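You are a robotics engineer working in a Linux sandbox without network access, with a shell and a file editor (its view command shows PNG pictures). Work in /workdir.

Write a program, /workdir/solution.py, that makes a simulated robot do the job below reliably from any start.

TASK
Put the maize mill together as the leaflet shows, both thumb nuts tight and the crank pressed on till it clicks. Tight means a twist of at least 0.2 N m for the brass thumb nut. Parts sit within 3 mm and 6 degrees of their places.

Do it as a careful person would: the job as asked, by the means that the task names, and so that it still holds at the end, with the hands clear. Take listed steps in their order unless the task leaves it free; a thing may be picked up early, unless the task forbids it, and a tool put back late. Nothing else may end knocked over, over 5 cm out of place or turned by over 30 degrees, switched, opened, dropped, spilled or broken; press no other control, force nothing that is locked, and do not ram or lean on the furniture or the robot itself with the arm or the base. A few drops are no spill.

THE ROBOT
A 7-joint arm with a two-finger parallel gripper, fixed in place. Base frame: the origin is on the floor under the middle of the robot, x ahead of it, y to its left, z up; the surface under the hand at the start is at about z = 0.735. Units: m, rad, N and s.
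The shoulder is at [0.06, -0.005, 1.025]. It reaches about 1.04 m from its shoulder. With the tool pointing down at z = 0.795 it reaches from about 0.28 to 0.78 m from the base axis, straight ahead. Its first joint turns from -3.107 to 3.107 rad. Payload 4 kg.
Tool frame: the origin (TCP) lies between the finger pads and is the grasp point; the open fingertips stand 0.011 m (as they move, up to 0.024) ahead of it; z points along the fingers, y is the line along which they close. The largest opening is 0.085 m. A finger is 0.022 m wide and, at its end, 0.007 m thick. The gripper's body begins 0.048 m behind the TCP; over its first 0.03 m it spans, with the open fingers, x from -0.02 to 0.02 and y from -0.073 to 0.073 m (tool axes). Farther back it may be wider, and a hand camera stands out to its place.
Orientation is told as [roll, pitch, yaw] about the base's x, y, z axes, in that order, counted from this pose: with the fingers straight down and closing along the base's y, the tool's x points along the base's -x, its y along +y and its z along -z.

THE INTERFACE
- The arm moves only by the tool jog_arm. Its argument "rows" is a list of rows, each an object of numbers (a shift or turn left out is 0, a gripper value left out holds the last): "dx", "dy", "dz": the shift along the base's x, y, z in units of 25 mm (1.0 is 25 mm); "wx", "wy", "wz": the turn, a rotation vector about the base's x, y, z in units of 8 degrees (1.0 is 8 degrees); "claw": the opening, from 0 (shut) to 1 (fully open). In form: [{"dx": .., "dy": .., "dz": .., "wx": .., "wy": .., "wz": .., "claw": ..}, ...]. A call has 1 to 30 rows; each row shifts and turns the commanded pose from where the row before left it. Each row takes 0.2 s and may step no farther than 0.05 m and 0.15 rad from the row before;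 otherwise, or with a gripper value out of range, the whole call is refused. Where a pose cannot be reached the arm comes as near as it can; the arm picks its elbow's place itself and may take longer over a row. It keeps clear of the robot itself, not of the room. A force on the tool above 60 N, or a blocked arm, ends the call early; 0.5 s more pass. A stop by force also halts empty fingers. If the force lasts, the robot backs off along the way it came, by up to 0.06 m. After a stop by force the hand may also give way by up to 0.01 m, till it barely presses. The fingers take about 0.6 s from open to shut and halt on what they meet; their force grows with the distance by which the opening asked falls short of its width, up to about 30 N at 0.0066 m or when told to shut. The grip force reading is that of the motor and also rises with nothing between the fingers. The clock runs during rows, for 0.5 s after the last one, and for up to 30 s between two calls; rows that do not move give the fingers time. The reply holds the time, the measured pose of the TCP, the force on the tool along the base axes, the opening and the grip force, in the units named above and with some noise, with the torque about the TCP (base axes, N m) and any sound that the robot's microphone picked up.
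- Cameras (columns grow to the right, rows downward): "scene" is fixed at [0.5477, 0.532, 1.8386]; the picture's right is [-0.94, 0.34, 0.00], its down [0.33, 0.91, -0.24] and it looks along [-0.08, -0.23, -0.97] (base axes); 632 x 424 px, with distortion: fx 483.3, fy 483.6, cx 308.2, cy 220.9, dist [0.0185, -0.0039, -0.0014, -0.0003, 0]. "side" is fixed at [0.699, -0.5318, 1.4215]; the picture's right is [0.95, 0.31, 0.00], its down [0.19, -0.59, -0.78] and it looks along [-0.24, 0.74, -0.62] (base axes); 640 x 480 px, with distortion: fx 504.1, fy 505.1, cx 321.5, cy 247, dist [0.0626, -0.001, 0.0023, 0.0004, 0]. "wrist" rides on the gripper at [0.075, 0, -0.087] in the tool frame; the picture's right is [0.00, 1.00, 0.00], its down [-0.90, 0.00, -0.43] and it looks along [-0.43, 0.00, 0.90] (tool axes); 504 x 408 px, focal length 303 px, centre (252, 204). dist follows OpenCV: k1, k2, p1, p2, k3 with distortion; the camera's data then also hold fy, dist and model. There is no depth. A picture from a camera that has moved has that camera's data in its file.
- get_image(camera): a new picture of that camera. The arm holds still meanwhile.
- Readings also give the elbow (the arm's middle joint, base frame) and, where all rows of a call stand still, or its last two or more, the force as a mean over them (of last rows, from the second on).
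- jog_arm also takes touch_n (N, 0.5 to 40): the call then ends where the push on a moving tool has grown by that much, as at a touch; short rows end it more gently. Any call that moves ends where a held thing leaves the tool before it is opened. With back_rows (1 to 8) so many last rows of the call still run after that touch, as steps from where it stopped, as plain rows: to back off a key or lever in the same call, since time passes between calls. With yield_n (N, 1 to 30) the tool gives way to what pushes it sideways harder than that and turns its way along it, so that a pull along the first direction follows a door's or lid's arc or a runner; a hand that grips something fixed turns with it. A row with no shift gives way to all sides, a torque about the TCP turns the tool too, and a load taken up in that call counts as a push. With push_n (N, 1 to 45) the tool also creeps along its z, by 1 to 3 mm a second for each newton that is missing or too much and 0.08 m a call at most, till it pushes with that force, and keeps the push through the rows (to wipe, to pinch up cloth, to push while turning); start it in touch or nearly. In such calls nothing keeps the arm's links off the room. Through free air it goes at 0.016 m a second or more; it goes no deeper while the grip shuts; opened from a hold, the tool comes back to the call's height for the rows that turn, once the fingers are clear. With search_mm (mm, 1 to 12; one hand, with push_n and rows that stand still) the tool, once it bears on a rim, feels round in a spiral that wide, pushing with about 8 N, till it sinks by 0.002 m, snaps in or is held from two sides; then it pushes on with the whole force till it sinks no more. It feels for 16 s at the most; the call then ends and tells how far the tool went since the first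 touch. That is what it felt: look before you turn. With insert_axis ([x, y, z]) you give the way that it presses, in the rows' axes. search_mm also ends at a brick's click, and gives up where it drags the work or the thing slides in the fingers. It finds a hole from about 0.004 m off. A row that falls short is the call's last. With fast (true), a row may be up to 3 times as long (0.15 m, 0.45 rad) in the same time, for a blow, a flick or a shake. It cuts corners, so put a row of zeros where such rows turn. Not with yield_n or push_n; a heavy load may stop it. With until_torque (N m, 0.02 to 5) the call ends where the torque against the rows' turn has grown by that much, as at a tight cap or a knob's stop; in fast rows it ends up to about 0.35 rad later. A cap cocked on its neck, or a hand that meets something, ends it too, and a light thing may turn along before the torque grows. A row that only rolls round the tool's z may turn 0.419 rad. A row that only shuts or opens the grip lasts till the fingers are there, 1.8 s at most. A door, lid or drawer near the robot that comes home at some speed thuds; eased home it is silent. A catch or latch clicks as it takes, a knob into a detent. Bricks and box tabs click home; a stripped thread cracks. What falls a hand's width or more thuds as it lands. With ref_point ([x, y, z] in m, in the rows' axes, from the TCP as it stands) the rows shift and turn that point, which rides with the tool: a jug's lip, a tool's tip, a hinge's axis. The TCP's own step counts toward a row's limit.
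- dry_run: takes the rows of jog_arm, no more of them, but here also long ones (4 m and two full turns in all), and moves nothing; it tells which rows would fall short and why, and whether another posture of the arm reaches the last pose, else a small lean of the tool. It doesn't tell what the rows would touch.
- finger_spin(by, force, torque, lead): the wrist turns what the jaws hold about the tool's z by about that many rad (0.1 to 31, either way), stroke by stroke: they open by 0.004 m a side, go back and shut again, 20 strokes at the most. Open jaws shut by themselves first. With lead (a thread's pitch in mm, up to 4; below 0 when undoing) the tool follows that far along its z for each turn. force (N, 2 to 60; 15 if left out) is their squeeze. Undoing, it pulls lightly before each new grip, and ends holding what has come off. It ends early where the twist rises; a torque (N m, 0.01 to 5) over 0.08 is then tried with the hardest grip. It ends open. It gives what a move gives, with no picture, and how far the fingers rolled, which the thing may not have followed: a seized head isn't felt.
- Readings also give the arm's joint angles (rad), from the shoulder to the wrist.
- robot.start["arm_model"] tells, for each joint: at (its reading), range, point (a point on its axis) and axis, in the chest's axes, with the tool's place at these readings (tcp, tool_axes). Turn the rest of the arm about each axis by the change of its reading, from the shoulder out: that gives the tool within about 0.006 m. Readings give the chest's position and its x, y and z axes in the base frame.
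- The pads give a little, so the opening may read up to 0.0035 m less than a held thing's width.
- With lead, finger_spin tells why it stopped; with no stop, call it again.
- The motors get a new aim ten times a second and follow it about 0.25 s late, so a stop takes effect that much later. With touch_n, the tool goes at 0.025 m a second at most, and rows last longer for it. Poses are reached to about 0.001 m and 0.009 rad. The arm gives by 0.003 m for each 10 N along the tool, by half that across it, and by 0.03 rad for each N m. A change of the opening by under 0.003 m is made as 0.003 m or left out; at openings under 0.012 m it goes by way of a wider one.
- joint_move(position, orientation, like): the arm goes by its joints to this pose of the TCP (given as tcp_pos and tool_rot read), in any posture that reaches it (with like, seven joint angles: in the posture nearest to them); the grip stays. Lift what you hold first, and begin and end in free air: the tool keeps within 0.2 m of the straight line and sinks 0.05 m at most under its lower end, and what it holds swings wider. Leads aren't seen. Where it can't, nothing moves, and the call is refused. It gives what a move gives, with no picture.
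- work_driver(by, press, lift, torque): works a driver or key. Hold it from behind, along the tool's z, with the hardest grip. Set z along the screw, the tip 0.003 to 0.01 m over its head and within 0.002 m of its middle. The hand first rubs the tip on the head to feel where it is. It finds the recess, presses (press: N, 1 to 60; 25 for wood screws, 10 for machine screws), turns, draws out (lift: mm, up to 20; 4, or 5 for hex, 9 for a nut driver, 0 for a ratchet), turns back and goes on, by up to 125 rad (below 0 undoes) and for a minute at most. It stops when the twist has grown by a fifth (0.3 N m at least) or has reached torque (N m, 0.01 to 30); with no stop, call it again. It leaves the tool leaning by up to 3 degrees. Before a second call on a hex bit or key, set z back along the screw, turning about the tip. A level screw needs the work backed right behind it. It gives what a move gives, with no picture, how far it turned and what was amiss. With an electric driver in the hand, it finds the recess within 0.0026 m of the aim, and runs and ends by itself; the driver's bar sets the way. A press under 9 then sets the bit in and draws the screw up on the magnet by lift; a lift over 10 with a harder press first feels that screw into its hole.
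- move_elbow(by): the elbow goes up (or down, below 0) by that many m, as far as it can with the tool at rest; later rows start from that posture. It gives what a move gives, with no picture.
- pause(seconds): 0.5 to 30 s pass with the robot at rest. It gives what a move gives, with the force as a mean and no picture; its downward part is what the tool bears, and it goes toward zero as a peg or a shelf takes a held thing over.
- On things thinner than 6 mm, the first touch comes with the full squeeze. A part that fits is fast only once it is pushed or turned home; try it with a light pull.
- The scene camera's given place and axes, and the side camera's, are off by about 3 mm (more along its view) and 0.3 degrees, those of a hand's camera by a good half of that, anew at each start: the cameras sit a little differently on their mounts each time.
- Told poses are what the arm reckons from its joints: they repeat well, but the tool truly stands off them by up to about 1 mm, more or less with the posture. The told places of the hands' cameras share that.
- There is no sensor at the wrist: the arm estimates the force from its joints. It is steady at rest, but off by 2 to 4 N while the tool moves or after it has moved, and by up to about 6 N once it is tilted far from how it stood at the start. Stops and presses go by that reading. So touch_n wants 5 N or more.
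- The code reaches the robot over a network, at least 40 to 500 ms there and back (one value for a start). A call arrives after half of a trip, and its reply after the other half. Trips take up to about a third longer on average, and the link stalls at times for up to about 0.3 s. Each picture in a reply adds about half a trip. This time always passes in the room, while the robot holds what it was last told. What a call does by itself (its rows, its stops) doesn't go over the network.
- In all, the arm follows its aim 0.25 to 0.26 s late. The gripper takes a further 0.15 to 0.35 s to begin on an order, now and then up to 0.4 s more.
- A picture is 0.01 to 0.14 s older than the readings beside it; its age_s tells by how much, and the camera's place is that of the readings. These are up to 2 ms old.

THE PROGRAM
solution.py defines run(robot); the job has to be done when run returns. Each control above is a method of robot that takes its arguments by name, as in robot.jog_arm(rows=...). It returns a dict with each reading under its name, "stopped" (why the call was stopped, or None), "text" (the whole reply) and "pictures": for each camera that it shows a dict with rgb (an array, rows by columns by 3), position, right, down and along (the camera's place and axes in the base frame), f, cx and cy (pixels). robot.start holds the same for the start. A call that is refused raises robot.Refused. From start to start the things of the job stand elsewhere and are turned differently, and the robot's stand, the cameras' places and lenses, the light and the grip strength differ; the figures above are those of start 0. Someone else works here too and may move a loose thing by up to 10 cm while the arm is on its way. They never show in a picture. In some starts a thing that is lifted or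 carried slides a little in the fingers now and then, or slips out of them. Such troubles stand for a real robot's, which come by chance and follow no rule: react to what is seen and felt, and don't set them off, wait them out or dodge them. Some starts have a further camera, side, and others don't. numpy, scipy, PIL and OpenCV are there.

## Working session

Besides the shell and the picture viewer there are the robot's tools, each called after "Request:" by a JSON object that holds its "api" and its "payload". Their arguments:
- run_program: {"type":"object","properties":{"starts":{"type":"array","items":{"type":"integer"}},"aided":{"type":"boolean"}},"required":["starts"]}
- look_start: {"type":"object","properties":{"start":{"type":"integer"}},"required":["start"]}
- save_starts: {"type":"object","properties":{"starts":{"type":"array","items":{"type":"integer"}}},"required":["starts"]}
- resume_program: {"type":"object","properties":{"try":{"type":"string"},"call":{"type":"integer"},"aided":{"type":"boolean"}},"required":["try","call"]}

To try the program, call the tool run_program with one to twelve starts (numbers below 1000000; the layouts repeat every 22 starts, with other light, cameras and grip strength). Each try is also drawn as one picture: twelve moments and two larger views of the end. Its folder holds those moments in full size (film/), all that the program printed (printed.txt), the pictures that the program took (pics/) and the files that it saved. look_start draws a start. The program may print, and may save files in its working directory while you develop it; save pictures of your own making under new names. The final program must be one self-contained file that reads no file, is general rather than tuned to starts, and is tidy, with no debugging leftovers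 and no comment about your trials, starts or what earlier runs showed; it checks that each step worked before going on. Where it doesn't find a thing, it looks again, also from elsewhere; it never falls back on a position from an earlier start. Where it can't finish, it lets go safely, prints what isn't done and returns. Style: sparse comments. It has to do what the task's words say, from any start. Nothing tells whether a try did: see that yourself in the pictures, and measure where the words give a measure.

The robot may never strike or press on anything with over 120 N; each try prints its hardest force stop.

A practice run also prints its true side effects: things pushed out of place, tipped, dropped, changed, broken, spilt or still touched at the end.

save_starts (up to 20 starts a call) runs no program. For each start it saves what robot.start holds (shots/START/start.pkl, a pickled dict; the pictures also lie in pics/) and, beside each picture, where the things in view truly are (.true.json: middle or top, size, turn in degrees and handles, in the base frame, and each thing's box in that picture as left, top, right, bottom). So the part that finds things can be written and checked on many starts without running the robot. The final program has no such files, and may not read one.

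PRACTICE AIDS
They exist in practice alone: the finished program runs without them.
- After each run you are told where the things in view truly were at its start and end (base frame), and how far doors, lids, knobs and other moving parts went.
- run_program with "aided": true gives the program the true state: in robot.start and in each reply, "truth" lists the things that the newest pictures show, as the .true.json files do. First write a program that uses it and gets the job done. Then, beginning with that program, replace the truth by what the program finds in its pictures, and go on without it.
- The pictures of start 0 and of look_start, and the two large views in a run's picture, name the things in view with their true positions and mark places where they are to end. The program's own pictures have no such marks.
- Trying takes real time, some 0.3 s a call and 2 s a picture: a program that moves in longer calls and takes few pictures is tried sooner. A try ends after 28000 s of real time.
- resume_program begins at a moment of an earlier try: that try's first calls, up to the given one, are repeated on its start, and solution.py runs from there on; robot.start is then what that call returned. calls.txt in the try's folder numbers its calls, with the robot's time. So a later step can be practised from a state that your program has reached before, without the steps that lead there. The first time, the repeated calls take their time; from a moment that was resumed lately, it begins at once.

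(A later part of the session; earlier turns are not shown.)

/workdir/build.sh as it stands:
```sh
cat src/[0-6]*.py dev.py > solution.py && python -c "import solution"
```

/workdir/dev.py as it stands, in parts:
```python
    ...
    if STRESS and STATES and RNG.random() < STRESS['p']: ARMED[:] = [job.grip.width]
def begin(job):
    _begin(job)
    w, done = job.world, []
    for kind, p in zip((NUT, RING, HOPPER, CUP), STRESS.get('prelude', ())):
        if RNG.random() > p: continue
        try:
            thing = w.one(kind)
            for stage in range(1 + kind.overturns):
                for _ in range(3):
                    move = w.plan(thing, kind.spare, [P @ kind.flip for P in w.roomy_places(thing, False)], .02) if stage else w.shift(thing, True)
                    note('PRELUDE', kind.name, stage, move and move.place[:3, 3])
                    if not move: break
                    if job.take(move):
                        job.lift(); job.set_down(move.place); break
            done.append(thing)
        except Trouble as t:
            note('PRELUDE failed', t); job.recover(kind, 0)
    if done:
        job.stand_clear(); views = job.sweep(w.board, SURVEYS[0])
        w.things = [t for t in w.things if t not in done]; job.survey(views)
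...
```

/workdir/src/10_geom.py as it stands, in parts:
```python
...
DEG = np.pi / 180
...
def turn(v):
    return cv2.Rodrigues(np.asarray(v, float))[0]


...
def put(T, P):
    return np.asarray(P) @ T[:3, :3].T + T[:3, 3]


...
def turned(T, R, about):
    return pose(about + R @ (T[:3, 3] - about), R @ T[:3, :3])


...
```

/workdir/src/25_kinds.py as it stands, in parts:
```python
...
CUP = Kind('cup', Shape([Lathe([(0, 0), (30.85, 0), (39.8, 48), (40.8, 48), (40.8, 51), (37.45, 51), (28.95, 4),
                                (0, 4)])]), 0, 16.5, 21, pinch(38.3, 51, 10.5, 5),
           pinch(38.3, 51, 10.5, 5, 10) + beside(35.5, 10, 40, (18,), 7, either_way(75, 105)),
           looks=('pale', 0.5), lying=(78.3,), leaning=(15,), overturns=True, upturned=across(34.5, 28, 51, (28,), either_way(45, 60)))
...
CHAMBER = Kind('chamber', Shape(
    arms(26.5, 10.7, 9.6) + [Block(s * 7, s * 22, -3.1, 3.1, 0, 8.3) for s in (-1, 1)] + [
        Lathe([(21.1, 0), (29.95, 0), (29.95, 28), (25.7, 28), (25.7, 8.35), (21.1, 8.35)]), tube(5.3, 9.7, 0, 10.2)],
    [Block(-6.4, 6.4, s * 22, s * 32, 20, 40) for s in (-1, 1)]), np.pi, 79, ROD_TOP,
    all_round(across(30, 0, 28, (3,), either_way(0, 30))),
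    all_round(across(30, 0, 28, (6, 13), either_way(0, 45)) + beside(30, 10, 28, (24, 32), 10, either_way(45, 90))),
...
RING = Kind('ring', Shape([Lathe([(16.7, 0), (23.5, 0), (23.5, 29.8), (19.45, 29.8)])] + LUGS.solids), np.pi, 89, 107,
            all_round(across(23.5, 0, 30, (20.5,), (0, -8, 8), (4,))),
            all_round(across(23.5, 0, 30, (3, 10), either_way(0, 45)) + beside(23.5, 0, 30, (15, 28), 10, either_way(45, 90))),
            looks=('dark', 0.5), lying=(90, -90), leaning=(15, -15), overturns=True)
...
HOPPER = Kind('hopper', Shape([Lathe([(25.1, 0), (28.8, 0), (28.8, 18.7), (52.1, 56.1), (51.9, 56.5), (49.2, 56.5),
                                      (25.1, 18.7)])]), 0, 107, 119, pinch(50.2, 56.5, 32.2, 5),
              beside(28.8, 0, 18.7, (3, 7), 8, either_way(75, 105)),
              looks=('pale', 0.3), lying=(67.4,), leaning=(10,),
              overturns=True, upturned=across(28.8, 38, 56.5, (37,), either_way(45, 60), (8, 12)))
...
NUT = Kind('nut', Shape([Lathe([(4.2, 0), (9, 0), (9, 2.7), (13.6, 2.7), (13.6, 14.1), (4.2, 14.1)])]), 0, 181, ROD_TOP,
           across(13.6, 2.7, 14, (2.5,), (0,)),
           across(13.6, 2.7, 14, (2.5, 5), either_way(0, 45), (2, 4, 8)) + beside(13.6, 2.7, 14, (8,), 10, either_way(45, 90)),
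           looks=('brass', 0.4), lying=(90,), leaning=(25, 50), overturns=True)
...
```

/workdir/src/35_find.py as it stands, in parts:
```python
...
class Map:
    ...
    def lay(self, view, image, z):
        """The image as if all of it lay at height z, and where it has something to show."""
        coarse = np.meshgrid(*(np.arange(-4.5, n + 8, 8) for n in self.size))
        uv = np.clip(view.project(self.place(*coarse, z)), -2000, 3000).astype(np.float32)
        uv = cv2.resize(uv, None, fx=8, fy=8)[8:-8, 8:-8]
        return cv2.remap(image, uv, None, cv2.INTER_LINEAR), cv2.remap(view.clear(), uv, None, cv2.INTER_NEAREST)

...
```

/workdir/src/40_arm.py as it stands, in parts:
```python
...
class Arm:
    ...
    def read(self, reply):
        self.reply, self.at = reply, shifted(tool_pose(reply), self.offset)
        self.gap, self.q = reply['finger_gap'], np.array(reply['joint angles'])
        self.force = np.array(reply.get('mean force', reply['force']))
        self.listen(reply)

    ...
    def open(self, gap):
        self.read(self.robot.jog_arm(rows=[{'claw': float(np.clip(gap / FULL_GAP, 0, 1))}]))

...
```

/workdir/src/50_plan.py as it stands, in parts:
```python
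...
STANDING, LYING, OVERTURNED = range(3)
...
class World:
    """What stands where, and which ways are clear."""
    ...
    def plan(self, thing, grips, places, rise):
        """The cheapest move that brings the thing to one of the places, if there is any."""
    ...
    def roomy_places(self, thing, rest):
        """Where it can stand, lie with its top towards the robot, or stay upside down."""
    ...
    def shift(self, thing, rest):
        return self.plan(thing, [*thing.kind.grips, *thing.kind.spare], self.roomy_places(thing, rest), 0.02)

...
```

Request:
{"api": "resume_program", "payload": {"try": "014_start121", "call": 554}}

```text
start 121: the program ran to its end; ended at 995 s after 83 calls; force stops 0; side effects: none; picture: runs/018_start121/film.png
truly, at the start (base frame, m): mill foot middle [0.447, 0.477, 0.843], turned -44.0 degrees; enamel meal cup middle [0.225, 0.487, 0.769], turned -61.0 degrees; mill chamber middle [0.293, 0.746, 0.758], turned 123.0 degrees; grinding ring middle [0.149, 0.598, 0.759], turned 48.0 degrees; mill spindle middle [0.798, 0.287, 0.813], turned -44.0 degrees; grinding cone middle [0.068, 0.678, 0.769], turned -82.0 degrees; mill hopper middle [0.676, 0.369, 0.772], turned 33.0 degrees; mill bridge middle [0.662, 0.231, 0.755], turned -34.0 degrees; short mill pillar middle [0.353, 0.439, 0.775], turned -84.0 degrees; long mill pillar middle [0.252, 0.642, 0.785], turned -44.0 degrees; short mill pillar middle [0.41, 0.628, 0.775], turned 66.0 degrees; long mill pillar middle [0.158, 0.732, 0.785], turned -44.0 degrees; mill crank middle [0.617, 0.106, 0.756], turned 82.0 degrees; brass thumb nut middle [0.526, 0.151, 0.751], turned 43.0 degrees; brass thumb nut middle [0.527, 0.287, 0.751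], turned 10.0 degrees; mill parts board middle [0.433, 0.463, 0.745], turned -44.0 degrees
truly, at the end (base frame, m): mill foot middle [0.447, 0.477, 0.843], turned -44.0 degrees; enamel meal cup middle [0.448, 0.477, 0.786], turned 46.0 degrees; mill chamber middle [0.447, 0.477, 0.837], turned 136.0 degrees; grinding ring middle [0.447, 0.477, 0.848], turned -43.0 degrees; mill spindle middle [0.798, 0.287, 0.813], turned -44.0 degrees; grinding cone middle [0.068, 0.678, 0.769], turned -82.0 degrees; mill hopper middle [0.676, 0.369, 0.772], turned 33.0 degrees; mill bridge middle [0.662, 0.231, 0.755], turned -34.0 degrees; short mill pillar middle [0.393, 0.529, 0.792], turned -68.0 degrees; long mill pillar middle [0.252, 0.642, 0.785], turned -44.0 degrees; short mill pillar middle [0.501, 0.426, 0.792], turned 138.0 degrees; long mill pillar middle [0.158, 0.732, 0.785], turned -44.0 degrees; mill crank middle [0.617, 0.106, 0.756], turned 82.0 degrees; brass thumb nut middle [0.526, 0.151, 0.751], turned 43.0 degrees; brass thumb nut middle [0.527, 0.287, 0.751], turned 10.0 degrees; mill parts board middle [0.433, 0.463, 0.745], turned -44.0 degrees
truly, parts that move: meter cupboard door turns from 0 (shut) to 105 (open) degrees: 0 at the start, 0 to 0 on the way, 0 at the end
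```

Request:
{"api": "resume_program", "payload": {"try": "014_start113", "call": 610}}

```text
start 113: the program ran to its end; ended at 1066 s after 99 calls; force stops 0; side effects: none; picture: runs/019_start113/film.png
truly, at the start (base frame, m): mill foot middle [0.58, 0.084, 0.843], turned -140.0 degrees; enamel meal cup middle [0.454, 0.254, 0.769], turned -14.0 degrees; mill chamber middle [0.748, 0.381, 0.758], turned 15.0 degrees; grinding ring middle [0.447, 0.357, 0.759], turned 51.0 degrees; mill spindle middle [0.716, -0.333, 0.813], turned -91.0 degrees; grinding cone middle [0.495, 0.484, 0.769], turned -71.0 degrees; mill hopper middle [0.706, -0.251, 0.772], turned 174.0 degrees; mill bridge middle [0.588, -0.225, 0.755], turned -94.0 degrees; short mill pillar middle [0.737, 0.066, 0.775], turned -83.0 degrees; long mill pillar middle [0.608, 0.309, 0.785], turned -91.0 degrees; short mill pillar middle [0.611, 0.251, 0.775], turned -101.0 degrees; long mill pillar middle [0.611, 0.439, 0.785], turned -91.0 degrees; mill crank middle [0.483, -0.327, 0.756], turned 134.0 degrees; brass thumb nut middle [0.419, -0.134, 0.748], turned 178.0 degrees; brass thumb nut middle [0.501, -0.226, 0.751], turned -123.0 degrees; mill parts board middle [0.598, 0.055, 0.745], turned -91.0 degrees
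truly, at the end (base frame, m): mill foot middle [0.58, 0.084, 0.843], turned -140.0 degrees; enamel meal cup middle [0.58, 0.084, 0.786], turned -74.0 degrees; mill chamber middle [0.58, 0.084, 0.837], turned 40.0 degrees; grinding ring middle [0.58, 0.083, 0.848], turned 40.0 degrees; mill spindle middle [0.581, 0.083, 0.892], turned -20.0 degrees; grinding cone middle [0.581, 0.083, 0.862], turned -103.0 degrees; mill hopper middle [0.58, 0.083, 0.879], turned -130.0 degrees; mill bridge middle [0.581, 0.084, 0.926], turned 40.0 degrees; short mill pillar middle [0.523, 0.036, 0.792], turned -87.0 degrees; long mill pillar middle [0.637, 0.132, 0.874], turned -7.0 degrees; short mill pillar middle [0.638, 0.132, 0.792], turned 39.0 degrees; long mill pillar middle [0.523, 0.035, 0.874], turned -95.0 degrees; mill crank middle [0.483, -0.327, 0.756], turned 134.0 degrees; brass thumb nut middle [0.418, -0.134, 0.748], turned 179.0 degrees; brass thumb nut middle [0.501, -0.226, 0.751], turned -123.0 degrees; mill parts board middle [0.598, 0.054, 0.745], turned -91.0 degrees
truly, parts that move: meter cupboard door turns from 0 (shut) to 105 (open) degrees: 0 at the start, 0 to 0 on the way, 0 at the end
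```

```bash
cd /workdir; cat stress.off; for r in 017_start111 018_start121 019_start113; do grep -E 'TROUBLE|UNWIND|PLAN|SEATED|searched|SOUND' runs/$r/notes.txt | sed 's/  */ /g' | cut -c1-130; done; rm -f resume.json stop_at; python - <<'E'
s=open('dev.py').read()
s=s.replace("zip((NUT, RING, HOPPER, CUP),","zip((NUT, RING, HOPPER, CUP, CHAMBER),").replace("range(1 + kind.overturns)","range(1 + (kind.overturns and kind is not CHAMBER))")
s=s.replace("""    w, done = job.world, []
""","""    w, done = job.world, []
    places = World.roomy_places
""").replace("if stage else w.shift(thing, True)","if stage else lay(w, thing)")
s=s.replace("def begin(job):","""def lay(w, thing):
    ps = w.roomy_places(thing, LYING)
    if thing.kind in (HOPPER, CUP, NUT) and RNG2.random() < .6:
        ps = [turned(P, turn(Z * a * DEG), put(P, thing.kind.shape.middle)) for P in ps[len(ps) // 9::len(ps) // 3 or 1] + ps[:1] for a in (-90, 90, -60, 60)]
    return w.plan(thing, [*thing.kind.grips, *thing.kind.spare], ps, .02)
RNG2 = np.random.default_rng()
def begin(job):""").replace("    places = World.roomy_places\n","")
open('dev.py','w').write(s)
E
echo '{"p":0.17,"prelude":[0.35,0.3,0.4,0.4,0.2]}' > stress; sh build.sh
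```

```text
{"p":0.2,"prelude":[0.5,0.4,0.4,0.3]}
[453] PLAN chamber 0 True 7.10 lean 14.92 from [0.67 0.46 0.76] 0.10 to [0.51 0.14 0.82] 0.00
[458] TROUBLE the chamber is not where it was
[481] PLAN chamber 0 False 7.17 lean 44.72 from [0.51 0.24 0.77] 89.68 to [0.46 0.28 0.74] 0.00
[504] PLAN chamber 0 True 4.84 lean 0.00 from [0.46 0.28 0.76] 0.00 to [0.51 0.14 0.82] 0.00
[548] SEATED chamber 0.76 [ 0.07 -0.44 0.01] [-0.23 0.32 0.06]
[557] PLAN ring 0 False 6.15 lean 44.93 from [0.12 0.57 0.76] 179.92 to [0.29 0.42 0.77] 90.00
[562] TROUBLE the ring is not where it was
[585] PLAN ring 0 True 9.50 lean 7.98 from [0.37 0.48 0.78] 0.06 to [0.45 0.48 0.83] 0.00
[635] SEATED ring 0.71 [-0.07 0.51 -0.11] [ 1.07 -0. 0.07]
[613] PLAN bridge 0 True 5.73 lean 0.17 from [ 0.59 -0.22 0.76] 0.17 to [0.58 0.09 0.92] 0.00
[618] TROUBLE the bridge is not where it was
[641] PLAN bridge 0 False 7.52 lean 30.04 from [0.56 0.01 0.77] 0.05 to [ 0.54 -0.12 0.74] 0.00
[666] PLAN bridge 0 True 5.74 lean 0.00 from [ 0.54 -0.12 0.76] 0.00 to [0.58 0.09 0.92] 0.00
[707] SEATED bridge 0.74 [-0.73 0.33 -0.54] [ 0.1 -0.21 0.02]
```

```bash
cd /workdir; echo '{"p":0.12,"prelude":[0.4,0.35,0.4,0.35,0.2]}' > stress; sh build.sh; ls resume.json stop_at 2>&1
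```

```text
ls: cannot access 'resume.json': No such file or directory
ls: cannot access 'stop_at': No such file or directory
```

Request:
{"api": "run_program", "payload": {"starts": [115,116,118,120,133,135,140,142,143,148,151,127]}}

```text
start 115: the program ran to its end; ended at 1667 s after 830 calls; force stops 0; side effects: none; picture: runs/020_start115/film.png
truly, at the start (base frame, m): mill foot middle [0.535, -0.013, 0.843], turned 90.0 degrees; enamel meal cup middle [0.709, 0.051, 0.769], turned -174.0 degrees; mill chamber middle [0.687, 0.315, 0.758], turned 161.0 degrees; grinding ring middle [0.458, 0.238, 0.759], turned 81.0 degrees; mill spindle middle [0.657, -0.419, 0.813], turned -91.0 degrees; grinding cone middle [0.438, 0.393, 0.769], turned -27.0 degrees; mill hopper middle [0.637, -0.234, 0.772], turned -91.0 degrees; mill bridge middle [0.528, -0.362, 0.755], turned -152.0 degrees; short mill pillar middle [0.477, 0.158, 0.775], turned 17.0 degrees; long mill pillar middle [0.553, 0.223, 0.785], turned -91.0 degrees; short mill pillar middle [0.627, -0.011, 0.775], turned 86.0 degrees; long mill pillar middle [0.556, 0.353, 0.785], turned -91.0 degrees; mill crank middle [0.348, -0.029, 0.756], turned 84.0 degrees; brass thumb nut middle [0.403, -0.444, 0.751], turned -97.0 degrees; brass thumb nut middle [0.396, -0.256, 0.751], turned -59.0 degrees
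truly, at the end (base frame, m): mill foot middle [0.535, -0.013, 0.843], turned 90.0 degrees; enamel meal cup middle [0.535, -0.013, 0.786], turned 88.0 degrees; mill chamber middle [0.535, -0.014, 0.837], turned 90.0 degrees; grinding ring middle [0.535, -0.013, 0.848], turned 90.0 degrees; mill spindle middle [0.535, -0.013, 0.892], turned -105.0 degrees; grinding cone middle [0.536, -0.013, 0.862], turned 35.0 degrees; mill hopper middle [0.535, -0.013, 0.879], turned -105.0 degrees; mill bridge middle [0.535, -0.013, 0.926], turned 91.0 degrees; short mill pillar middle [0.534, 0.062, 0.792], turned 16.0 degrees; long mill pillar middle [0.535, -0.088, 0.874], turned 150.0 degrees; short mill pillar middle [0.536, -0.088, 0.792], turned -137.0 degrees; long mill pillar middle [0.535, 0.061, 0.874], turned -30.0 degrees; mill crank middle [0.535, 0.029, 0.967], turned 90.0 degrees; brass thumb nut middle [0.534, 0.062, 0.932], turned -36.0 degrees; brass thumb nut middle [0.535, -0.088, 0.932], turned -110.0 degrees; mill parts board middle [0.542, -0.032, 0.745], turned -91.0 degrees
truly, parts that move: meter cupboard door turns from 0 (shut) to 105 (open) degrees: 0 at the start, 0 to 0 on the way, 0 at the end

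start 116: the program ran to its end; ended at 2424 s after 1124 calls; force stops 0; side effects: none; picture: runs/020_start116/film.png
truly, at the start (base frame, m): mill foot middle [0.469, 0.021, 0.843], turned -128.0 degrees; enamel meal cup middle [0.633, 0.106, 0.769], turned 95.0 degrees; mill chamber middle [0.723, 0.313, 0.757], turned 160.0 degrees; grinding ring middle [0.384, 0.303, 0.759], turned 103.0 degrees; mill spindle middle [0.663, -0.365, 0.813], turned -90.0 degrees; grinding cone middle [0.378, 0.437, 0.769], turned 92.0 degrees; mill hopper middle [0.677, -0.047, 0.772], turned 179.0 degrees; mill bridge middle [0.569, -0.272, 0.755], turned -8.0 degrees; short mill pillar middle [0.354, 0.388, 0.766], turned 74.0 degrees; long mill pillar middle [0.543, 0.275, 0.785], turned -90.0 degrees; short mill pillar middle [0.374, 0.186, 0.775], turned 26.0 degrees; long mill pillar middle [0.543, 0.405, 0.785], turned -90.0 degrees; mill crank middle [0.575, -0.146, 0.756], turned 10.0 degrees; brass thumb nut middle [0.358, -0.139, 0.744], turned -87.0 degrees; brass thumb nut middle [0.697, -0.262, 0.751], turned 158.0 degrees; mill parts board middle [0.538, 0.02, 0.745], turned -90.0 degrees
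truly, at the end (base frame, m): mill foot middle [0.469, 0.021, 0.843], turned -128.0 degrees; enamel meal cup middle [0.469, 0.021, 0.786], turned 117.0 degrees; mill chamber middle [0.469, 0.021, 0.837], turned 52.0 degrees; grinding ring middle [0.469, 0.02, 0.848], turned 52.0 degrees; mill spindle middle [0.47, 0.021, 0.892], turned -9.0 degrees; grinding cone middle [0.47, 0.021, 0.862], turned -82.0 degrees; mill hopper middle [0.469, 0.021, 0.879], turned 7.0 degrees; mill bridge middle [0.469, 0.02, 0.926], turned 52.0 degrees; short mill pillar middle [0.423, -0.038, 0.792], turned 11.0 degrees; long mill pillar middle [0.423, -0.039, 0.874], turned -84.0 degrees; short mill pillar middle [0.516, 0.08, 0.792], turned -143.0 degrees; long mill pillar middle [0.516, 0.08, 0.874], turned -83.0 degrees; mill crank middle [0.495, 0.053, 0.968], turned 51.0 degrees; brass thumb nut middle [0.515, 0.08, 0.932], turned -132.0 degrees; brass thumb nut middle [0.423, -0.038, 0.932], turned -96.0 degrees; mill parts board middle [0.538, 0.02, 0.745], turned -90.0 degrees
truly, parts that move: meter cupboard door turns from 0 (shut) to 105 (open) degrees: 0 at the start, 0 to 0 on the way, 0 at the end

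start 118: the program ran to its end; ended at 2719 s after 1299 calls; force stops 0; side effects: none; picture: runs/020_start118/film.png
truly, at the start (base frame, m): mill foot middle [0.442, 0.418, 0.843], turned -45.0 degrees; enamel meal cup middle [0.195, 0.416, 0.769], turned -34.0 degrees; mill chamber middle [0.257, 0.76, 0.758], turned 33.0 degrees; grinding ring middle [0.161, 0.533, 0.759], turned -20.0 degrees; mill spindle middle [0.787, 0.217, 0.813], turned -45.0 degrees; grinding cone middle [0.067, 0.566, 0.769], turned 53.0 degrees; mill hopper middle [0.584, 0.293, 0.772], turned -61.0 degrees; mill bridge middle [0.668, 0.147, 0.755], turned -40.0 degrees; short mill pillar middle [0.357, 0.291, 0.775], turned -60.0 degrees; long mill pillar middle [0.253, 0.589, 0.785], turned -45.0 degrees; short mill pillar middle [0.281, 0.36, 0.775], turned 117.0 degrees; long mill pillar middle [0.162, 0.682, 0.785], turned -45.0 degrees; mill crank middle [0.557, 0.128, 0.756], turned 162.0 degrees; brass thumb nut middle [0.754, 0.248, 0.751], turned 173.0 degrees; brass thumb nut middle [0.475, 0.256, 0.751], turned 163.0 degrees; mill parts board middle [0.428, 0.404, 0.745], turned -45.0 degrees
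truly, at the end (base frame, m): mill foot middle [0.443, 0.418, 0.843], turned -46.0 degrees; enamel meal cup middle [0.443, 0.418, 0.786], turned 49.0 degrees; mill chamber middle [0.443, 0.419, 0.837], turned -45.0 degrees; grinding ring middle [0.443, 0.419, 0.848], turned -46.0 degrees; mill spindle middle [0.443, 0.418, 0.892], turned -30.0 degrees; grinding cone middle [0.442, 0.418, 0.862], turned -104.0 degrees; mill hopper middle [0.443, 0.418, 0.879], turned -76.0 degrees; mill bridge middle [0.443, 0.418, 0.926], turned 134.0 degrees; short mill pillar middle [0.39, 0.472, 0.792], turned 135.0 degrees; long mill pillar middle [0.39, 0.471, 0.874], turned 14.0 degrees; short mill pillar middle [0.494, 0.365, 0.792], turned -74.0 degrees; long mill pillar middle [0.495, 0.365, 0.874], turned -1.0 degrees; mill crank middle [0.472, 0.388, 0.967], turned -45.0 degrees; brass thumb nut middle [0.39, 0.471, 0.932], turned 2.0 degrees; brass thumb nut middle [0.495, 0.364, 0.932], turned -50.0 degrees; mill parts board middle [0.428, 0.404, 0.745], turned -45.0 degrees
truly, parts that move: meter cupboard door turns from 0 (shut) to 105 (open) degrees: 0 at the start, 0 to 0 on the way, 0 at the end

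start 120: the program ran to its end; ended at 2902 s after 1473 calls; force stops 0; side effects: none; picture: runs/020_start120/film.png
truly, at the start (base frame, m): mill foot middle [0.451, 0.409, 0.843], turned -45.0 degrees; enamel meal cup middle [0.286, 0.347, 0.769], turned 112.0 degrees; mill chamber middle [0.324, 0.663, 0.758], turned -41.0 degrees; grinding ring middle [0.189, 0.535, 0.759], turned 55.0 degrees; mill spindle middle [0.798, 0.211, 0.813], turned -45.0 degrees; grinding cone middle [0.089, 0.639, 0.769], turned -118.0 degrees; mill hopper middle [0.642, 0.332, 0.772], turned -112.0 degrees; mill bridge middle [0.675, 0.139, 0.755], turned -46.0 degrees; short mill pillar middle [0.295, 0.605, 0.775], turned 126.0 degrees; long mill pillar middle [0.26, 0.578, 0.785], turned -45.0 degrees; short mill pillar middle [0.247, 0.767, 0.775], turned 24.0 degrees; long mill pillar middle [0.168, 0.67, 0.785], turned -45.0 degrees; mill crank middle [0.41, 0.198, 0.752], turned -130.0 degrees; brass thumb nut middle [0.395, 0.299, 0.751], turned 102.0 degrees; brass thumb nut middle [0.48, 0.095, 0.744], turned -22.0 degrees; mill parts board middle [0.437, 0.395, 0.745], turned -45.0 degrees
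truly, at the end (base frame, m): mill foot middle [0.451, 0.409, 0.843], turned -45.0 degrees; enamel meal cup middle [0.453, 0.408, 0.786], turned -116.0 degrees; mill chamber middle [0.452, 0.409, 0.837], turned -45.0 degrees; grinding ring middle [0.452, 0.409, 0.848], turned 134.0 degrees; mill spindle middle [0.452, 0.409, 0.892], turned -14.0 degrees; grinding cone middle [0.452, 0.409, 0.862], turned -103.0 degrees; mill hopper middle [0.452, 0.408, 0.879], turned 74.0 degrees; mill bridge middle [0.451, 0.409, 0.926], turned 135.0 degrees; short mill pillar middle [0.504, 0.356, 0.792], turned -111.0 degrees; long mill pillar middle [0.398, 0.461, 0.874], turned 15.0 degrees; short mill pillar middle [0.399, 0.462, 0.792], turned -107.0 degrees; long mill pillar middle [0.504, 0.356, 0.874], turned -133.0 degrees; mill crank middle [0.482, 0.38, 0.968], turned -44.0 degrees; brass thumb nut middle [0.398, 0.462, 0.932], turned -126.0 degrees; brass thumb nut middle [0.504, 0.356, 0.932], turned -116.0 degrees; mill parts board middle [0.437, 0.395, 0.745], turned -45.0 degrees
truly, parts that move: meter cupboard door turns from 0 (shut) to 105 (open) degrees: 0 at the start, 0 to 0 on the way, 0 at the end

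start 133: the program ran to its end; ended at 3306 s after 1390 calls; force stops 0; side effects: none; picture: runs/020_start133/film.png
truly, at the start (base frame, m): mill foot middle [0.512, 0.136, 0.843], turned -177.0 degrees; enamel meal cup middle [0.403, 0.281, 0.769], turned 37.0 degrees; mill chamber middle [0.677, 0.465, 0.758], turned -111.0 degrees; grinding ring middle [0.413, 0.418, 0.759], turned 119.0 degrees; mill spindle middle [0.663, -0.265, 0.813], turned -90.0 degrees; grinding cone middle [0.397, 0.5, 0.769], turned -153.0 degrees; mill hopper middle [0.659, -0.046, 0.772], turned -147.0 degrees; mill bridge middle [0.533, -0.16, 0.755], turned -93.0 degrees; short mill pillar middle [0.37, 0.162, 0.775], turned -164.0 degrees; long mill pillar middle [0.543, 0.375, 0.785], turned -90.0 degrees; short mill pillar middle [0.596, 0.234, 0.775], turned 58.0 degrees; long mill pillar middle [0.543, 0.505, 0.785], turned -90.0 degrees; mill crank middle [0.548, -0.326, 0.752], turned -9.0 degrees; brass thumb nut middle [0.454, 0.003, 0.751], turned 149.0 degrees; brass thumb nut middle [0.379, -0.214, 0.751], turned -23.0 degrees
truly, at the end (base frame, m): mill foot middle [0.512, 0.136, 0.843], turned -177.0 degrees; enamel meal cup middle [0.512, 0.137, 0.786], turned -178.0 degrees; mill chamber middle [0.513, 0.136, 0.837], turned -177.0 degrees; grinding ring middle [0.513, 0.136, 0.848], turned -177.0 degrees; mill spindle middle [0.512, 0.137, 0.892], turned -58.0 degrees; grinding cone middle [0.512, 0.137, 0.862], turned -180.0 degrees; mill hopper middle [0.513, 0.135, 0.879], turned -131.0 degrees; mill bridge middle [0.512, 0.136, 0.926], turned 3.0 degrees; short mill pillar middle [0.437, 0.132, 0.792], turned -117.0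 degrees; long mill pillar middle [0.586, 0.14, 0.874], turned 154.0 degrees; short mill pillar middle [0.587, 0.141, 0.792], turned -163.0 degrees; long mill pillar middle [0.437, 0.132, 0.874], turned -132.0 degrees; mill crank middle [0.549, -0.326, 0.752], turned -9.0 degrees; brass thumb nut middle [0.523, 0.12, 0.879], turned -159.0 degrees; brass thumb nut middle [0.437, 0.132, 0.932], turned -10.0 degrees; meter cupboard door middle [0.89, 0.449, 1.18], turned to 0.0 degrees (shut 0.0, open 105.0)
truly, parts that move: meter cupboard door turns from 0 (shut) to 105 (open) degrees: 0 at the start, 0 to 0 on the way, 0 at the end
Stopped: no nut is to be seen
Not fitted: nut, crank

start 135: the program ran to its end; ended at 1770 s after 843 calls; force stops 0; side effects: none; picture: runs/020_start135/film.png
truly, at the start (base frame, m): mill foot middle [0.58, 0.084, 0.843], turned -140.0 degrees; enamel meal cup middle [0.454, 0.254, 0.769], turned -14.0 degrees; mill chamber middle [0.748, 0.381, 0.758], turned 15.0 degrees; grinding ring middle [0.447, 0.357, 0.759], turned 51.0 degrees; mill spindle middle [0.716, -0.333, 0.813], turned -91.0 degrees; grinding cone middle [0.495, 0.484, 0.769], turned -71.0 degrees; mill hopper middle [0.706, -0.251, 0.772], turned 174.0 degrees; mill bridge middle [0.588, -0.225, 0.755], turned -94.0 degrees; short mill pillar middle [0.737, 0.066, 0.775], turned -83.0 degrees; long mill pillar middle [0.608, 0.309, 0.785], turned -91.0 degrees; short mill pillar middle [0.611, 0.251, 0.775], turned -101.0 degrees; long mill pillar middle [0.611, 0.439, 0.785], turned -91.0 degrees; mill crank middle [0.483, -0.327, 0.756], turned 134.0 degrees; brass thumb nut middle [0.419, -0.134, 0.748], turned 178.0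 degrees; brass thumb nut middle [0.501, -0.226, 0.751], turned -123.0 degrees; mill parts board middle [0.598, 0.055, 0.745], turned -91.0 degrees
truly, at the end (base frame, m): mill foot middle [0.58, 0.084, 0.843], turned -140.0 degrees; enamel meal cup middle [0.58, 0.084, 0.786], turned -73.0 degrees; mill chamber middle [0.581, 0.084, 0.837], turned 40.0 degrees; grinding ring middle [0.58, 0.085, 0.848], turned 40.0 degrees; mill spindle middle [0.581, 0.084, 0.892], turned -20.0 degrees; grinding cone middle [0.581, 0.084, 0.862], turned -94.0 degrees; mill hopper middle [0.581, 0.085, 0.879], turned -130.0 degrees; mill bridge middle [0.581, 0.084, 0.926], turned 40.0 degrees; short mill pillar middle [0.522, 0.037, 0.792], turned -87.0 degrees; long mill pillar middle [0.522, 0.036, 0.874], turned -81.0 degrees; short mill pillar middle [0.638, 0.132, 0.792], turned 134.0 degrees; long mill pillar middle [0.637, 0.132, 0.874], turned -95.0 degrees; mill crank middle [0.613, 0.11, 0.968], turned 39.0 degrees; brass thumb nut middle [0.638, 0.132, 0.932], turned -127.0 degrees; brass thumb nut middle [0.522, 0.036, 0.932], turned 67.0 degrees; mill parts board middle [0.598, 0.055, 0.745], turned -91.0 degrees
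truly, parts that move: meter cupboard door turns from 0 (shut) to 105 (open) degrees: 0 at the start, 0 to 0 on the way, 0 at the end

start 140: the program ran to its end; ended at 270 s after 170 calls; force stops 0; side effects: none; picture: runs/020_start140/film.png
truly, at the start (base frame, m): mill foot middle [0.443, 0.418, 0.843], turned -45.0 degrees; enamel meal cup middle [0.195, 0.416, 0.769], turned -34.0 degrees; mill chamber middle [0.257, 0.76, 0.758], turned 33.0 degrees; grinding ring middle [0.161, 0.533, 0.759], turned -20.0 degrees; mill spindle middle [0.787, 0.217, 0.813], turned -45.0 degrees; grinding cone middle [0.067, 0.566, 0.769], turned 53.0 degrees; mill hopper middle [0.584, 0.293, 0.772], turned -61.0 degrees; mill bridge middle [0.668, 0.147, 0.755], turned -40.0 degrees; short mill pillar middle [0.357, 0.291, 0.775], turned -60.0 degrees; long mill pillar middle [0.253, 0.589, 0.785], turned -45.0 degrees; short mill pillar middle [0.281, 0.36, 0.775], turned 117.0 degrees; long mill pillar middle [0.162, 0.682, 0.785], turned -45.0 degrees; mill crank middle [0.557, 0.128, 0.756], turned 162.0 degrees; brass thumb nut middle [0.754, 0.248, 0.751], turned 173.0 degrees; brass thumb nut middle [0.475, 0.256, 0.751], turned 163.0 degrees; mill parts board middle [0.428, 0.404, 0.745], turned -45.0 degrees
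truly, at the end (base frame, m): mill foot middle [0.443, 0.418, 0.843], turned -45.0 degrees; enamel meal cup middle [0.195, 0.416, 0.769], turned -34.0 degrees; mill chamber middle [0.257, 0.76, 0.758], turned 33.0 degrees; grinding ring middle [0.214, 0.525, 0.759], turned 78.0 degrees; mill spindle middle [0.787, 0.217, 0.813], turned -45.0 degrees; grinding cone middle [0.067, 0.566, 0.769], turned 53.0 degrees; mill hopper middle [0.584, 0.293, 0.772], turned -61.0 degrees; mill bridge middle [0.668, 0.147, 0.755], turned -40.0 degrees; short mill pillar middle [0.357, 0.291, 0.775], turned -60.0 degrees; long mill pillar middle [0.253, 0.589, 0.785], turned -45.0 degrees; short mill pillar middle [0.281, 0.36, 0.775], turned 117.0 degrees; long mill pillar middle [0.162, 0.682, 0.785], turned -45.0 degrees; mill crank middle [0.557, 0.128, 0.756], turned 162.0 degrees; brass thumb nut middle [0.754, 0.248, 0.751], turned 173.0 degrees; brass thumb nut middle [0.475, 0.256, 0.751], turned 163.0 degrees; mill parts board middle [0.428, 0.404, 0.745], turned -45.0 degrees
truly, parts that move: meter cupboard door turns from 0 (shut) to 105 (open) degrees: 0 at the start, 0 to 0 on the way, 0 at the end
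Stopped: the arm fell short
Stopped: the arm fell short
Not fitted: cup, short pillar, short pillar, chamber, ring, spindle, cone, hopper, long pillar, long pillar, bridge, nut, nut, crank

start 142: the program ran to its end; ended at 1991 s after 1003 calls; force stops 0; side effects: none; picture: runs/020_start142/film.png
truly, at the start (base frame, m): mill foot middle [0.451, 0.409, 0.843], turned -45.0 degrees; enamel meal cup middle [0.286, 0.347, 0.769], turned 112.0 degrees; mill chamber middle [0.324, 0.663, 0.758], turned -41.0 degrees; grinding ring middle [0.189, 0.535, 0.759], turned 55.0 degrees; mill spindle middle [0.798, 0.211, 0.813], turned -45.0 degrees; grinding cone middle [0.089, 0.639, 0.769], turned -118.0 degrees; mill hopper middle [0.642, 0.332, 0.772], turned -112.0 degrees; mill bridge middle [0.675, 0.139, 0.755], turned -46.0 degrees; short mill pillar middle [0.295, 0.605, 0.775], turned 126.0 degrees; long mill pillar middle [0.26, 0.578, 0.785], turned -45.0 degrees; short mill pillar middle [0.247, 0.767, 0.775], turned 24.0 degrees; long mill pillar middle [0.168, 0.67, 0.785], turned -45.0 degrees; mill crank middle [0.41, 0.198, 0.752], turned -130.0 degrees; brass thumb nut middle [0.395, 0.299, 0.751], turned 102.0 degrees; brass thumb nut middle [0.48, 0.095, 0.744], turned -22.0 degrees; mill parts board middle [0.437, 0.395, 0.745], turned -45.0 degrees
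truly, at the end (base frame, m): mill foot middle [0.451, 0.409, 0.843], turned -45.0 degrees; enamel meal cup middle [0.451, 0.409, 0.786], turned 113.0 degrees; mill chamber middle [0.451, 0.41, 0.837], turned -45.0 degrees; grinding ring middle [0.452, 0.41, 0.848], turned 135.0 degrees; mill spindle middle [0.451, 0.41, 0.892], turned -15.0 degrees; grinding cone middle [0.451, 0.409, 0.862], turned -106.0 degrees; mill hopper middle [0.452, 0.409, 0.879], turned -112.0 degrees; mill bridge middle [0.451, 0.409, 0.926], turned 135.0 degrees; short mill pillar middle [0.504, 0.356, 0.792], turned 89.0 degrees; long mill pillar middle [0.398, 0.462, 0.874], turned 60.0 degrees; short mill pillar middle [0.398, 0.462, 0.792], turned -107.0 degrees; long mill pillar middle [0.505, 0.356, 0.874], turned 15.0 degrees; mill crank middle [0.422, 0.438, 0.968], turned 135.0 degrees; brass thumb nut middle [0.504, 0.356, 0.932], turned -20.0 degrees; brass thumb nut middle [0.398, 0.462, 0.932], turned 86.0 degrees; mill parts board middle [0.437, 0.395, 0.745], turned -45.0 degrees
truly, parts that move: meter cupboard door turns from 0 (shut) to 105 (open) degrees: 0 at the start, 0 to 0 on the way, 0 at the end

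start 143: the program ran to its end; ended at 1802 s after 786 calls; force stops 0; side effects: none; picture: runs/020_start143/film.png
truly, at the start (base frame, m): mill foot middle [0.447, 0.477, 0.843], turned -44.0 degrees; enamel meal cup middle [0.225, 0.487, 0.769], turned -61.0 degrees; mill chamber middle [0.293, 0.746, 0.758], turned 123.0 degrees; grinding ring middle [0.149, 0.598, 0.759], turned 48.0 degrees; mill spindle middle [0.798, 0.287, 0.813], turned -44.0 degrees; grinding cone middle [0.068, 0.678, 0.769], turned -82.0 degrees; mill hopper middle [0.676, 0.369, 0.772], turned 33.0 degrees; mill bridge middle [0.662, 0.231, 0.755], turned -34.0 degrees; short mill pillar middle [0.353, 0.439, 0.775], turned -84.0 degrees; long mill pillar middle [0.252, 0.642, 0.785], turned -44.0 degrees; short mill pillar middle [0.41, 0.628, 0.775], turned 66.0 degrees; long mill pillar middle [0.158, 0.732, 0.785], turned -44.0 degrees; mill crank middle [0.617, 0.106, 0.756], turned 82.0 degrees; brass thumb nut middle [0.526, 0.151, 0.751], turned 43.0 degrees; brass thumb nut middle [0.527, 0.287, 0.751], turned 10.0 degrees
truly, at the end (base frame, m): mill foot middle [0.447, 0.477, 0.843], turned -44.0 degrees; enamel meal cup middle [0.447, 0.477, 0.786], turned 52.0 degrees; mill chamber middle [0.448, 0.477, 0.837], turned 136.0 degrees; grinding ring middle [0.447, 0.478, 0.848], turned -44.0 degrees; mill spindle middle [0.542, 0.429, 0.766], turned 42.0 degrees; grinding cone middle [0.068, 0.678, 0.769], turned -82.0 degrees; mill hopper middle [0.429, 0.314, 0.772], turned 180.0 degrees; mill bridge middle [0.662, 0.231, 0.755], turned -34.0 degrees; short mill pillar middle [0.393, 0.529, 0.792], turned -68.0 degrees; long mill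 pillar middle [0.252, 0.642, 0.785], turned -44.0 degrees; short mill pillar middle [0.502, 0.426, 0.792], turned 168.0 degrees; long mill pillar middle [0.158, 0.732, 0.785], turned -44.0 degrees; mill crank middle [0.617, 0.106, 0.756], turned 82.0 degrees; brass thumb nut middle [0.526, 0.151, 0.751], turned 43.0 degrees; brass thumb nut middle [0.527, 0.287, 0.751], turned 10.0 degrees; mill parts board middle [0.433, 0.463, 0.745], turned -44.0 degrees
truly, parts that move: meter cupboard door turns from 0 (shut) to 105 (open) degrees: 0 at the start, 0 to 0 on the way, 0 at the end
Stopped: no spindle is to be seen
Not fitted: spindle, cone, hopper, long pillar, long pillar, bridge, nut, nut, crank

start 148: the program ran to its end; ended at 2669 s after 1129 calls; force stops 0; side effects: none; picture: runs/020_start148/film.png
truly, at the start (base frame, m): mill foot middle [0.567, -0.006, 0.843], turned -47.0 degrees; enamel meal cup middle [0.62, 0.225, 0.769], turned -102.0 degrees; mill chamber middle [0.648, 0.404, 0.758], turned 49.0 degrees; grinding ring middle [0.395, 0.311, 0.759], turned -29.0 degrees; mill spindle middle [0.654, -0.37, 0.813], turned -91.0 degrees; grinding cone middle [0.401, 0.417, 0.769], turned -41.0 degrees; mill hopper middle [0.651, -0.222, 0.772], turned -176.0 degrees; mill bridge middle [0.553, -0.257, 0.755], turned 100.0 degrees; short mill pillar middle [0.37, 0.103, 0.775], turned -49.0 degrees; long mill pillar middle [0.542, 0.271, 0.785], turned -91.0 degrees; short mill pillar middle [0.451, 0.19, 0.775], turned 35.0 degrees; long mill pillar middle [0.544, 0.401, 0.785], turned -91.0 degrees; mill crank middle [0.366, -0.29, 0.756], turned -91.0 degrees; brass thumb nut middle [0.393, 0.013, 0.751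], turned -82.0 degrees; brass thumb nut middle [0.462, -0.196, 0.751], turned -106.0 degrees; mill parts board middle [0.534, 0.016, 0.745], turned -91.0 degrees
truly, at the end (base frame, m): mill foot middle [0.568, -0.006, 0.843], turned -47.0 degrees; enamel meal cup middle [0.569, -0.007, 0.786], turned 40.0 degrees; mill chamber middle [0.568, -0.006, 0.837], turned -47.0 degrees; grinding ring middle [0.569, -0.006, 0.848], turned -48.0 degrees; mill spindle middle [0.568, -0.006, 0.892], turned -91.0 degrees; grinding cone middle [0.568, -0.007, 0.862], turned 45.0 degrees; mill hopper middle [0.569, -0.006, 0.879], turned -139.0 degrees; mill bridge middle [0.568, -0.006, 0.926], turned 133.0 degrees; short mill pillar middle [0.619, -0.061, 0.792], turned 113.0 degrees; long mill pillar middle [0.517, 0.049, 0.874], turned -168.0 degrees; short mill pillar middle [0.517, 0.049, 0.792], turned 54.0 degrees; long mill pillar middle [0.619, -0.061, 0.874], turned 178.0 degrees; mill crank middle [0.54, 0.024, 0.968], turned 133.0 degrees; brass thumb nut middle [0.618, -0.061, 0.932], turned -83.0 degrees; brass thumb nut middle [0.517, 0.049, 0.932], turned -131.0 degrees; mill parts board middle [0.534, 0.017, 0.745], turned -91.0 degrees
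truly, parts that move: meter cupboard door turns from 0 (shut) to 105 (open) degrees: 0 at the start, 0 to 0 on the way, 0 at the end

start 151: the program ran to its end; ended at 1685 s after 798 calls; force stops 0; side effects: none; picture: runs/020_start151/film.png
truly, at the start (base frame, m): mill foot middle [0.394, 0.364, 0.843], turned -126.0 degrees; enamel meal cup middle [0.253, 0.406, 0.769], turned -54.0 degrees; mill chamber middle [0.293, 0.704, 0.758], turned -65.0 degrees; grinding ring middle [0.177, 0.509, 0.759], turned 123.0 degrees; mill spindle middle [0.833, 0.176, 0.813], turned -45.0 degrees; grinding cone middle [0.117, 0.561, 0.769], turned 46.0 degrees; mill hopper middle [0.679, 0.299, 0.772], turned -114.0 degrees; mill bridge middle [0.667, 0.158, 0.755], turned -48.0 degrees; short mill pillar middle [0.48, 0.534, 0.775], turned -14.0 degrees; long mill pillar middle [0.295, 0.543, 0.785], turned -45.0 degrees; short mill pillar middle [0.138, 0.428, 0.766], turned 117.0 degrees; long mill pillar middle [0.204, 0.635, 0.785], turned -45.0 degrees; mill crank middle [0.611, 0.055, 0.756], turned 41.0 degrees; brass thumb nut middle [0.539, 0.207, 0.751], turned 38.0 degrees; brass thumb nut middle [0.604, 0.356, 0.751], turned 33.0 degrees; mill parts board middle [0.472, 0.359, 0.745], turned -45.0 degrees
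truly, at the end (base frame, m): mill foot middle [0.394, 0.364, 0.843], turned -126.0 degrees; enamel meal cup middle [0.395, 0.364, 0.786], turned 31.0 degrees; mill chamber middle [0.293, 0.704, 0.758], turned -65.0 degrees; grinding ring middle [0.522, 0.294, 0.773], turned 123.0 degrees; mill spindle middle [0.833, 0.176, 0.813], turned -45.0 degrees; grinding cone middle [0.117, 0.561, 0.769], turned 46.0 degrees; mill hopper middle [0.188, 0.488, 0.782], turned -95.0 degrees; mill bridge middle [0.667, 0.158, 0.755], turned -48.0 degrees; short mill pillar middle [0.491, 0.432, 0.767], turned -126.0 degrees; long mill pillar middle [0.295, 0.543, 0.785], turned -45.0 degrees; short mill pillar middle [0.35, 0.304, 0.792], turned -160.0 degrees; long mill pillar middle [0.204, 0.635, 0.785], turned -45.0 degrees; mill crank middle [0.611, 0.055, 0.756], turned 41.0 degrees; brass thumb nut middle [0.539, 0.207, 0.751], turned 38.0 degrees; brass thumb nut middle [0.604, 0.357, 0.751], turned 33.0 degrees; meter cupboard door middle [0.488, 0.841, 1.18], turned to 0.0 degrees (shut 0.0, open 105.0)
truly, parts that move: meter cupboard door turns from 0 (shut) to 105 (open) degrees: 0 at the start, 0 to 0 on the way, 0 at the end
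Stopped: no short pillar is to be seen
Not fitted: short pillar, chamber, ring, spindle, cone, hopper, long pillar, long pillar, bridge, nut, nut, crank

start 127: the program ran to its end; ended at 1897 s after 973 calls; force stops 0; side effects: none; picture: runs/020_start127/film.png
truly, at the start (base frame, m): mill foot middle [0.574, 0.11, 0.843], turned 4.0 degrees; enamel meal cup middle [0.763, 0.19, 0.769], turned 105.0 degrees; mill chamber middle [0.769, 0.411, 0.758], turned -2.0 degrees; grinding ring middle [0.502, 0.351, 0.759], turned -65.0 degrees; mill spindle middle [0.728, -0.314, 0.813], turned -90.0 degrees; grinding cone middle [0.446, 0.489, 0.769], turned -46.0 degrees; mill hopper middle [0.703, -0.129, 0.772], turned -90.0 degrees; mill bridge middle [0.614, -0.254, 0.755], turned -154.0 degrees; short mill pillar middle [0.496, 0.208, 0.775], turned 52.0 degrees; long mill pillar middle [0.607, 0.326, 0.785], turned -90.0 degrees; short mill pillar middle [0.686, 0.481, 0.775], turned -161.0 degrees; long mill pillar middle [0.606, 0.456, 0.785], turned -90.0 degrees; mill crank middle [0.428, -0.328, 0.752], turned -90.0 degrees; brass thumb nut middle [0.515, -0.03, 0.751], turned 75.0 degrees; brass thumb nut middle [0.526, -0.105, 0.751], turned -19.0 degrees; mill parts board middle [0.602, 0.071, 0.745], turned -90.0 degrees
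truly, at the end (base frame, m): mill foot middle [0.576, 0.111, 0.843], turned 4.0 degrees; enamel meal cup middle [0.576, 0.11, 0.786], turned 34.0 degrees; mill chamber middle [0.576, 0.11, 0.837], turned 4.0 degrees; grinding ring middle [0.576, 0.109, 0.848], turned -175.0 degrees; mill spindle middle [0.576, 0.111, 0.892], turned -86.0 degrees; grinding cone middle [0.576, 0.11, 0.862], turned -101.0 degrees; mill hopper middle [0.576, 0.108, 0.879], turned 96.0 degrees; mill bridge middle [0.576, 0.111, 0.926], turned -176.0 degrees; short mill pillar middle [0.501, 0.105, 0.792], turned 71.0 degrees; long mill pillar middle [0.65, 0.116, 0.874], turned -120.0 degrees; short mill pillar middle [0.65, 0.116, 0.792], turned -157.0 degrees; long mill pillar middle [0.501, 0.105, 0.874], turned -131.0 degrees; mill crank middle [0.617, 0.114, 0.968], turned 5.0 degrees; brass thumb nut middle [0.501, 0.105, 0.932], turned 52.0 degrees; brass thumb nut middle [0.651, 0.116, 0.932], turned -17.0 degrees; mill parts board middle [0.603, 0.071, 0.745], turned -90.0 degrees
truly, parts that move: meter cupboard door turns from 0 (shut) to 105 (open) degrees: 0 at the start, 0 to 0 on the way, 0 at the end
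```

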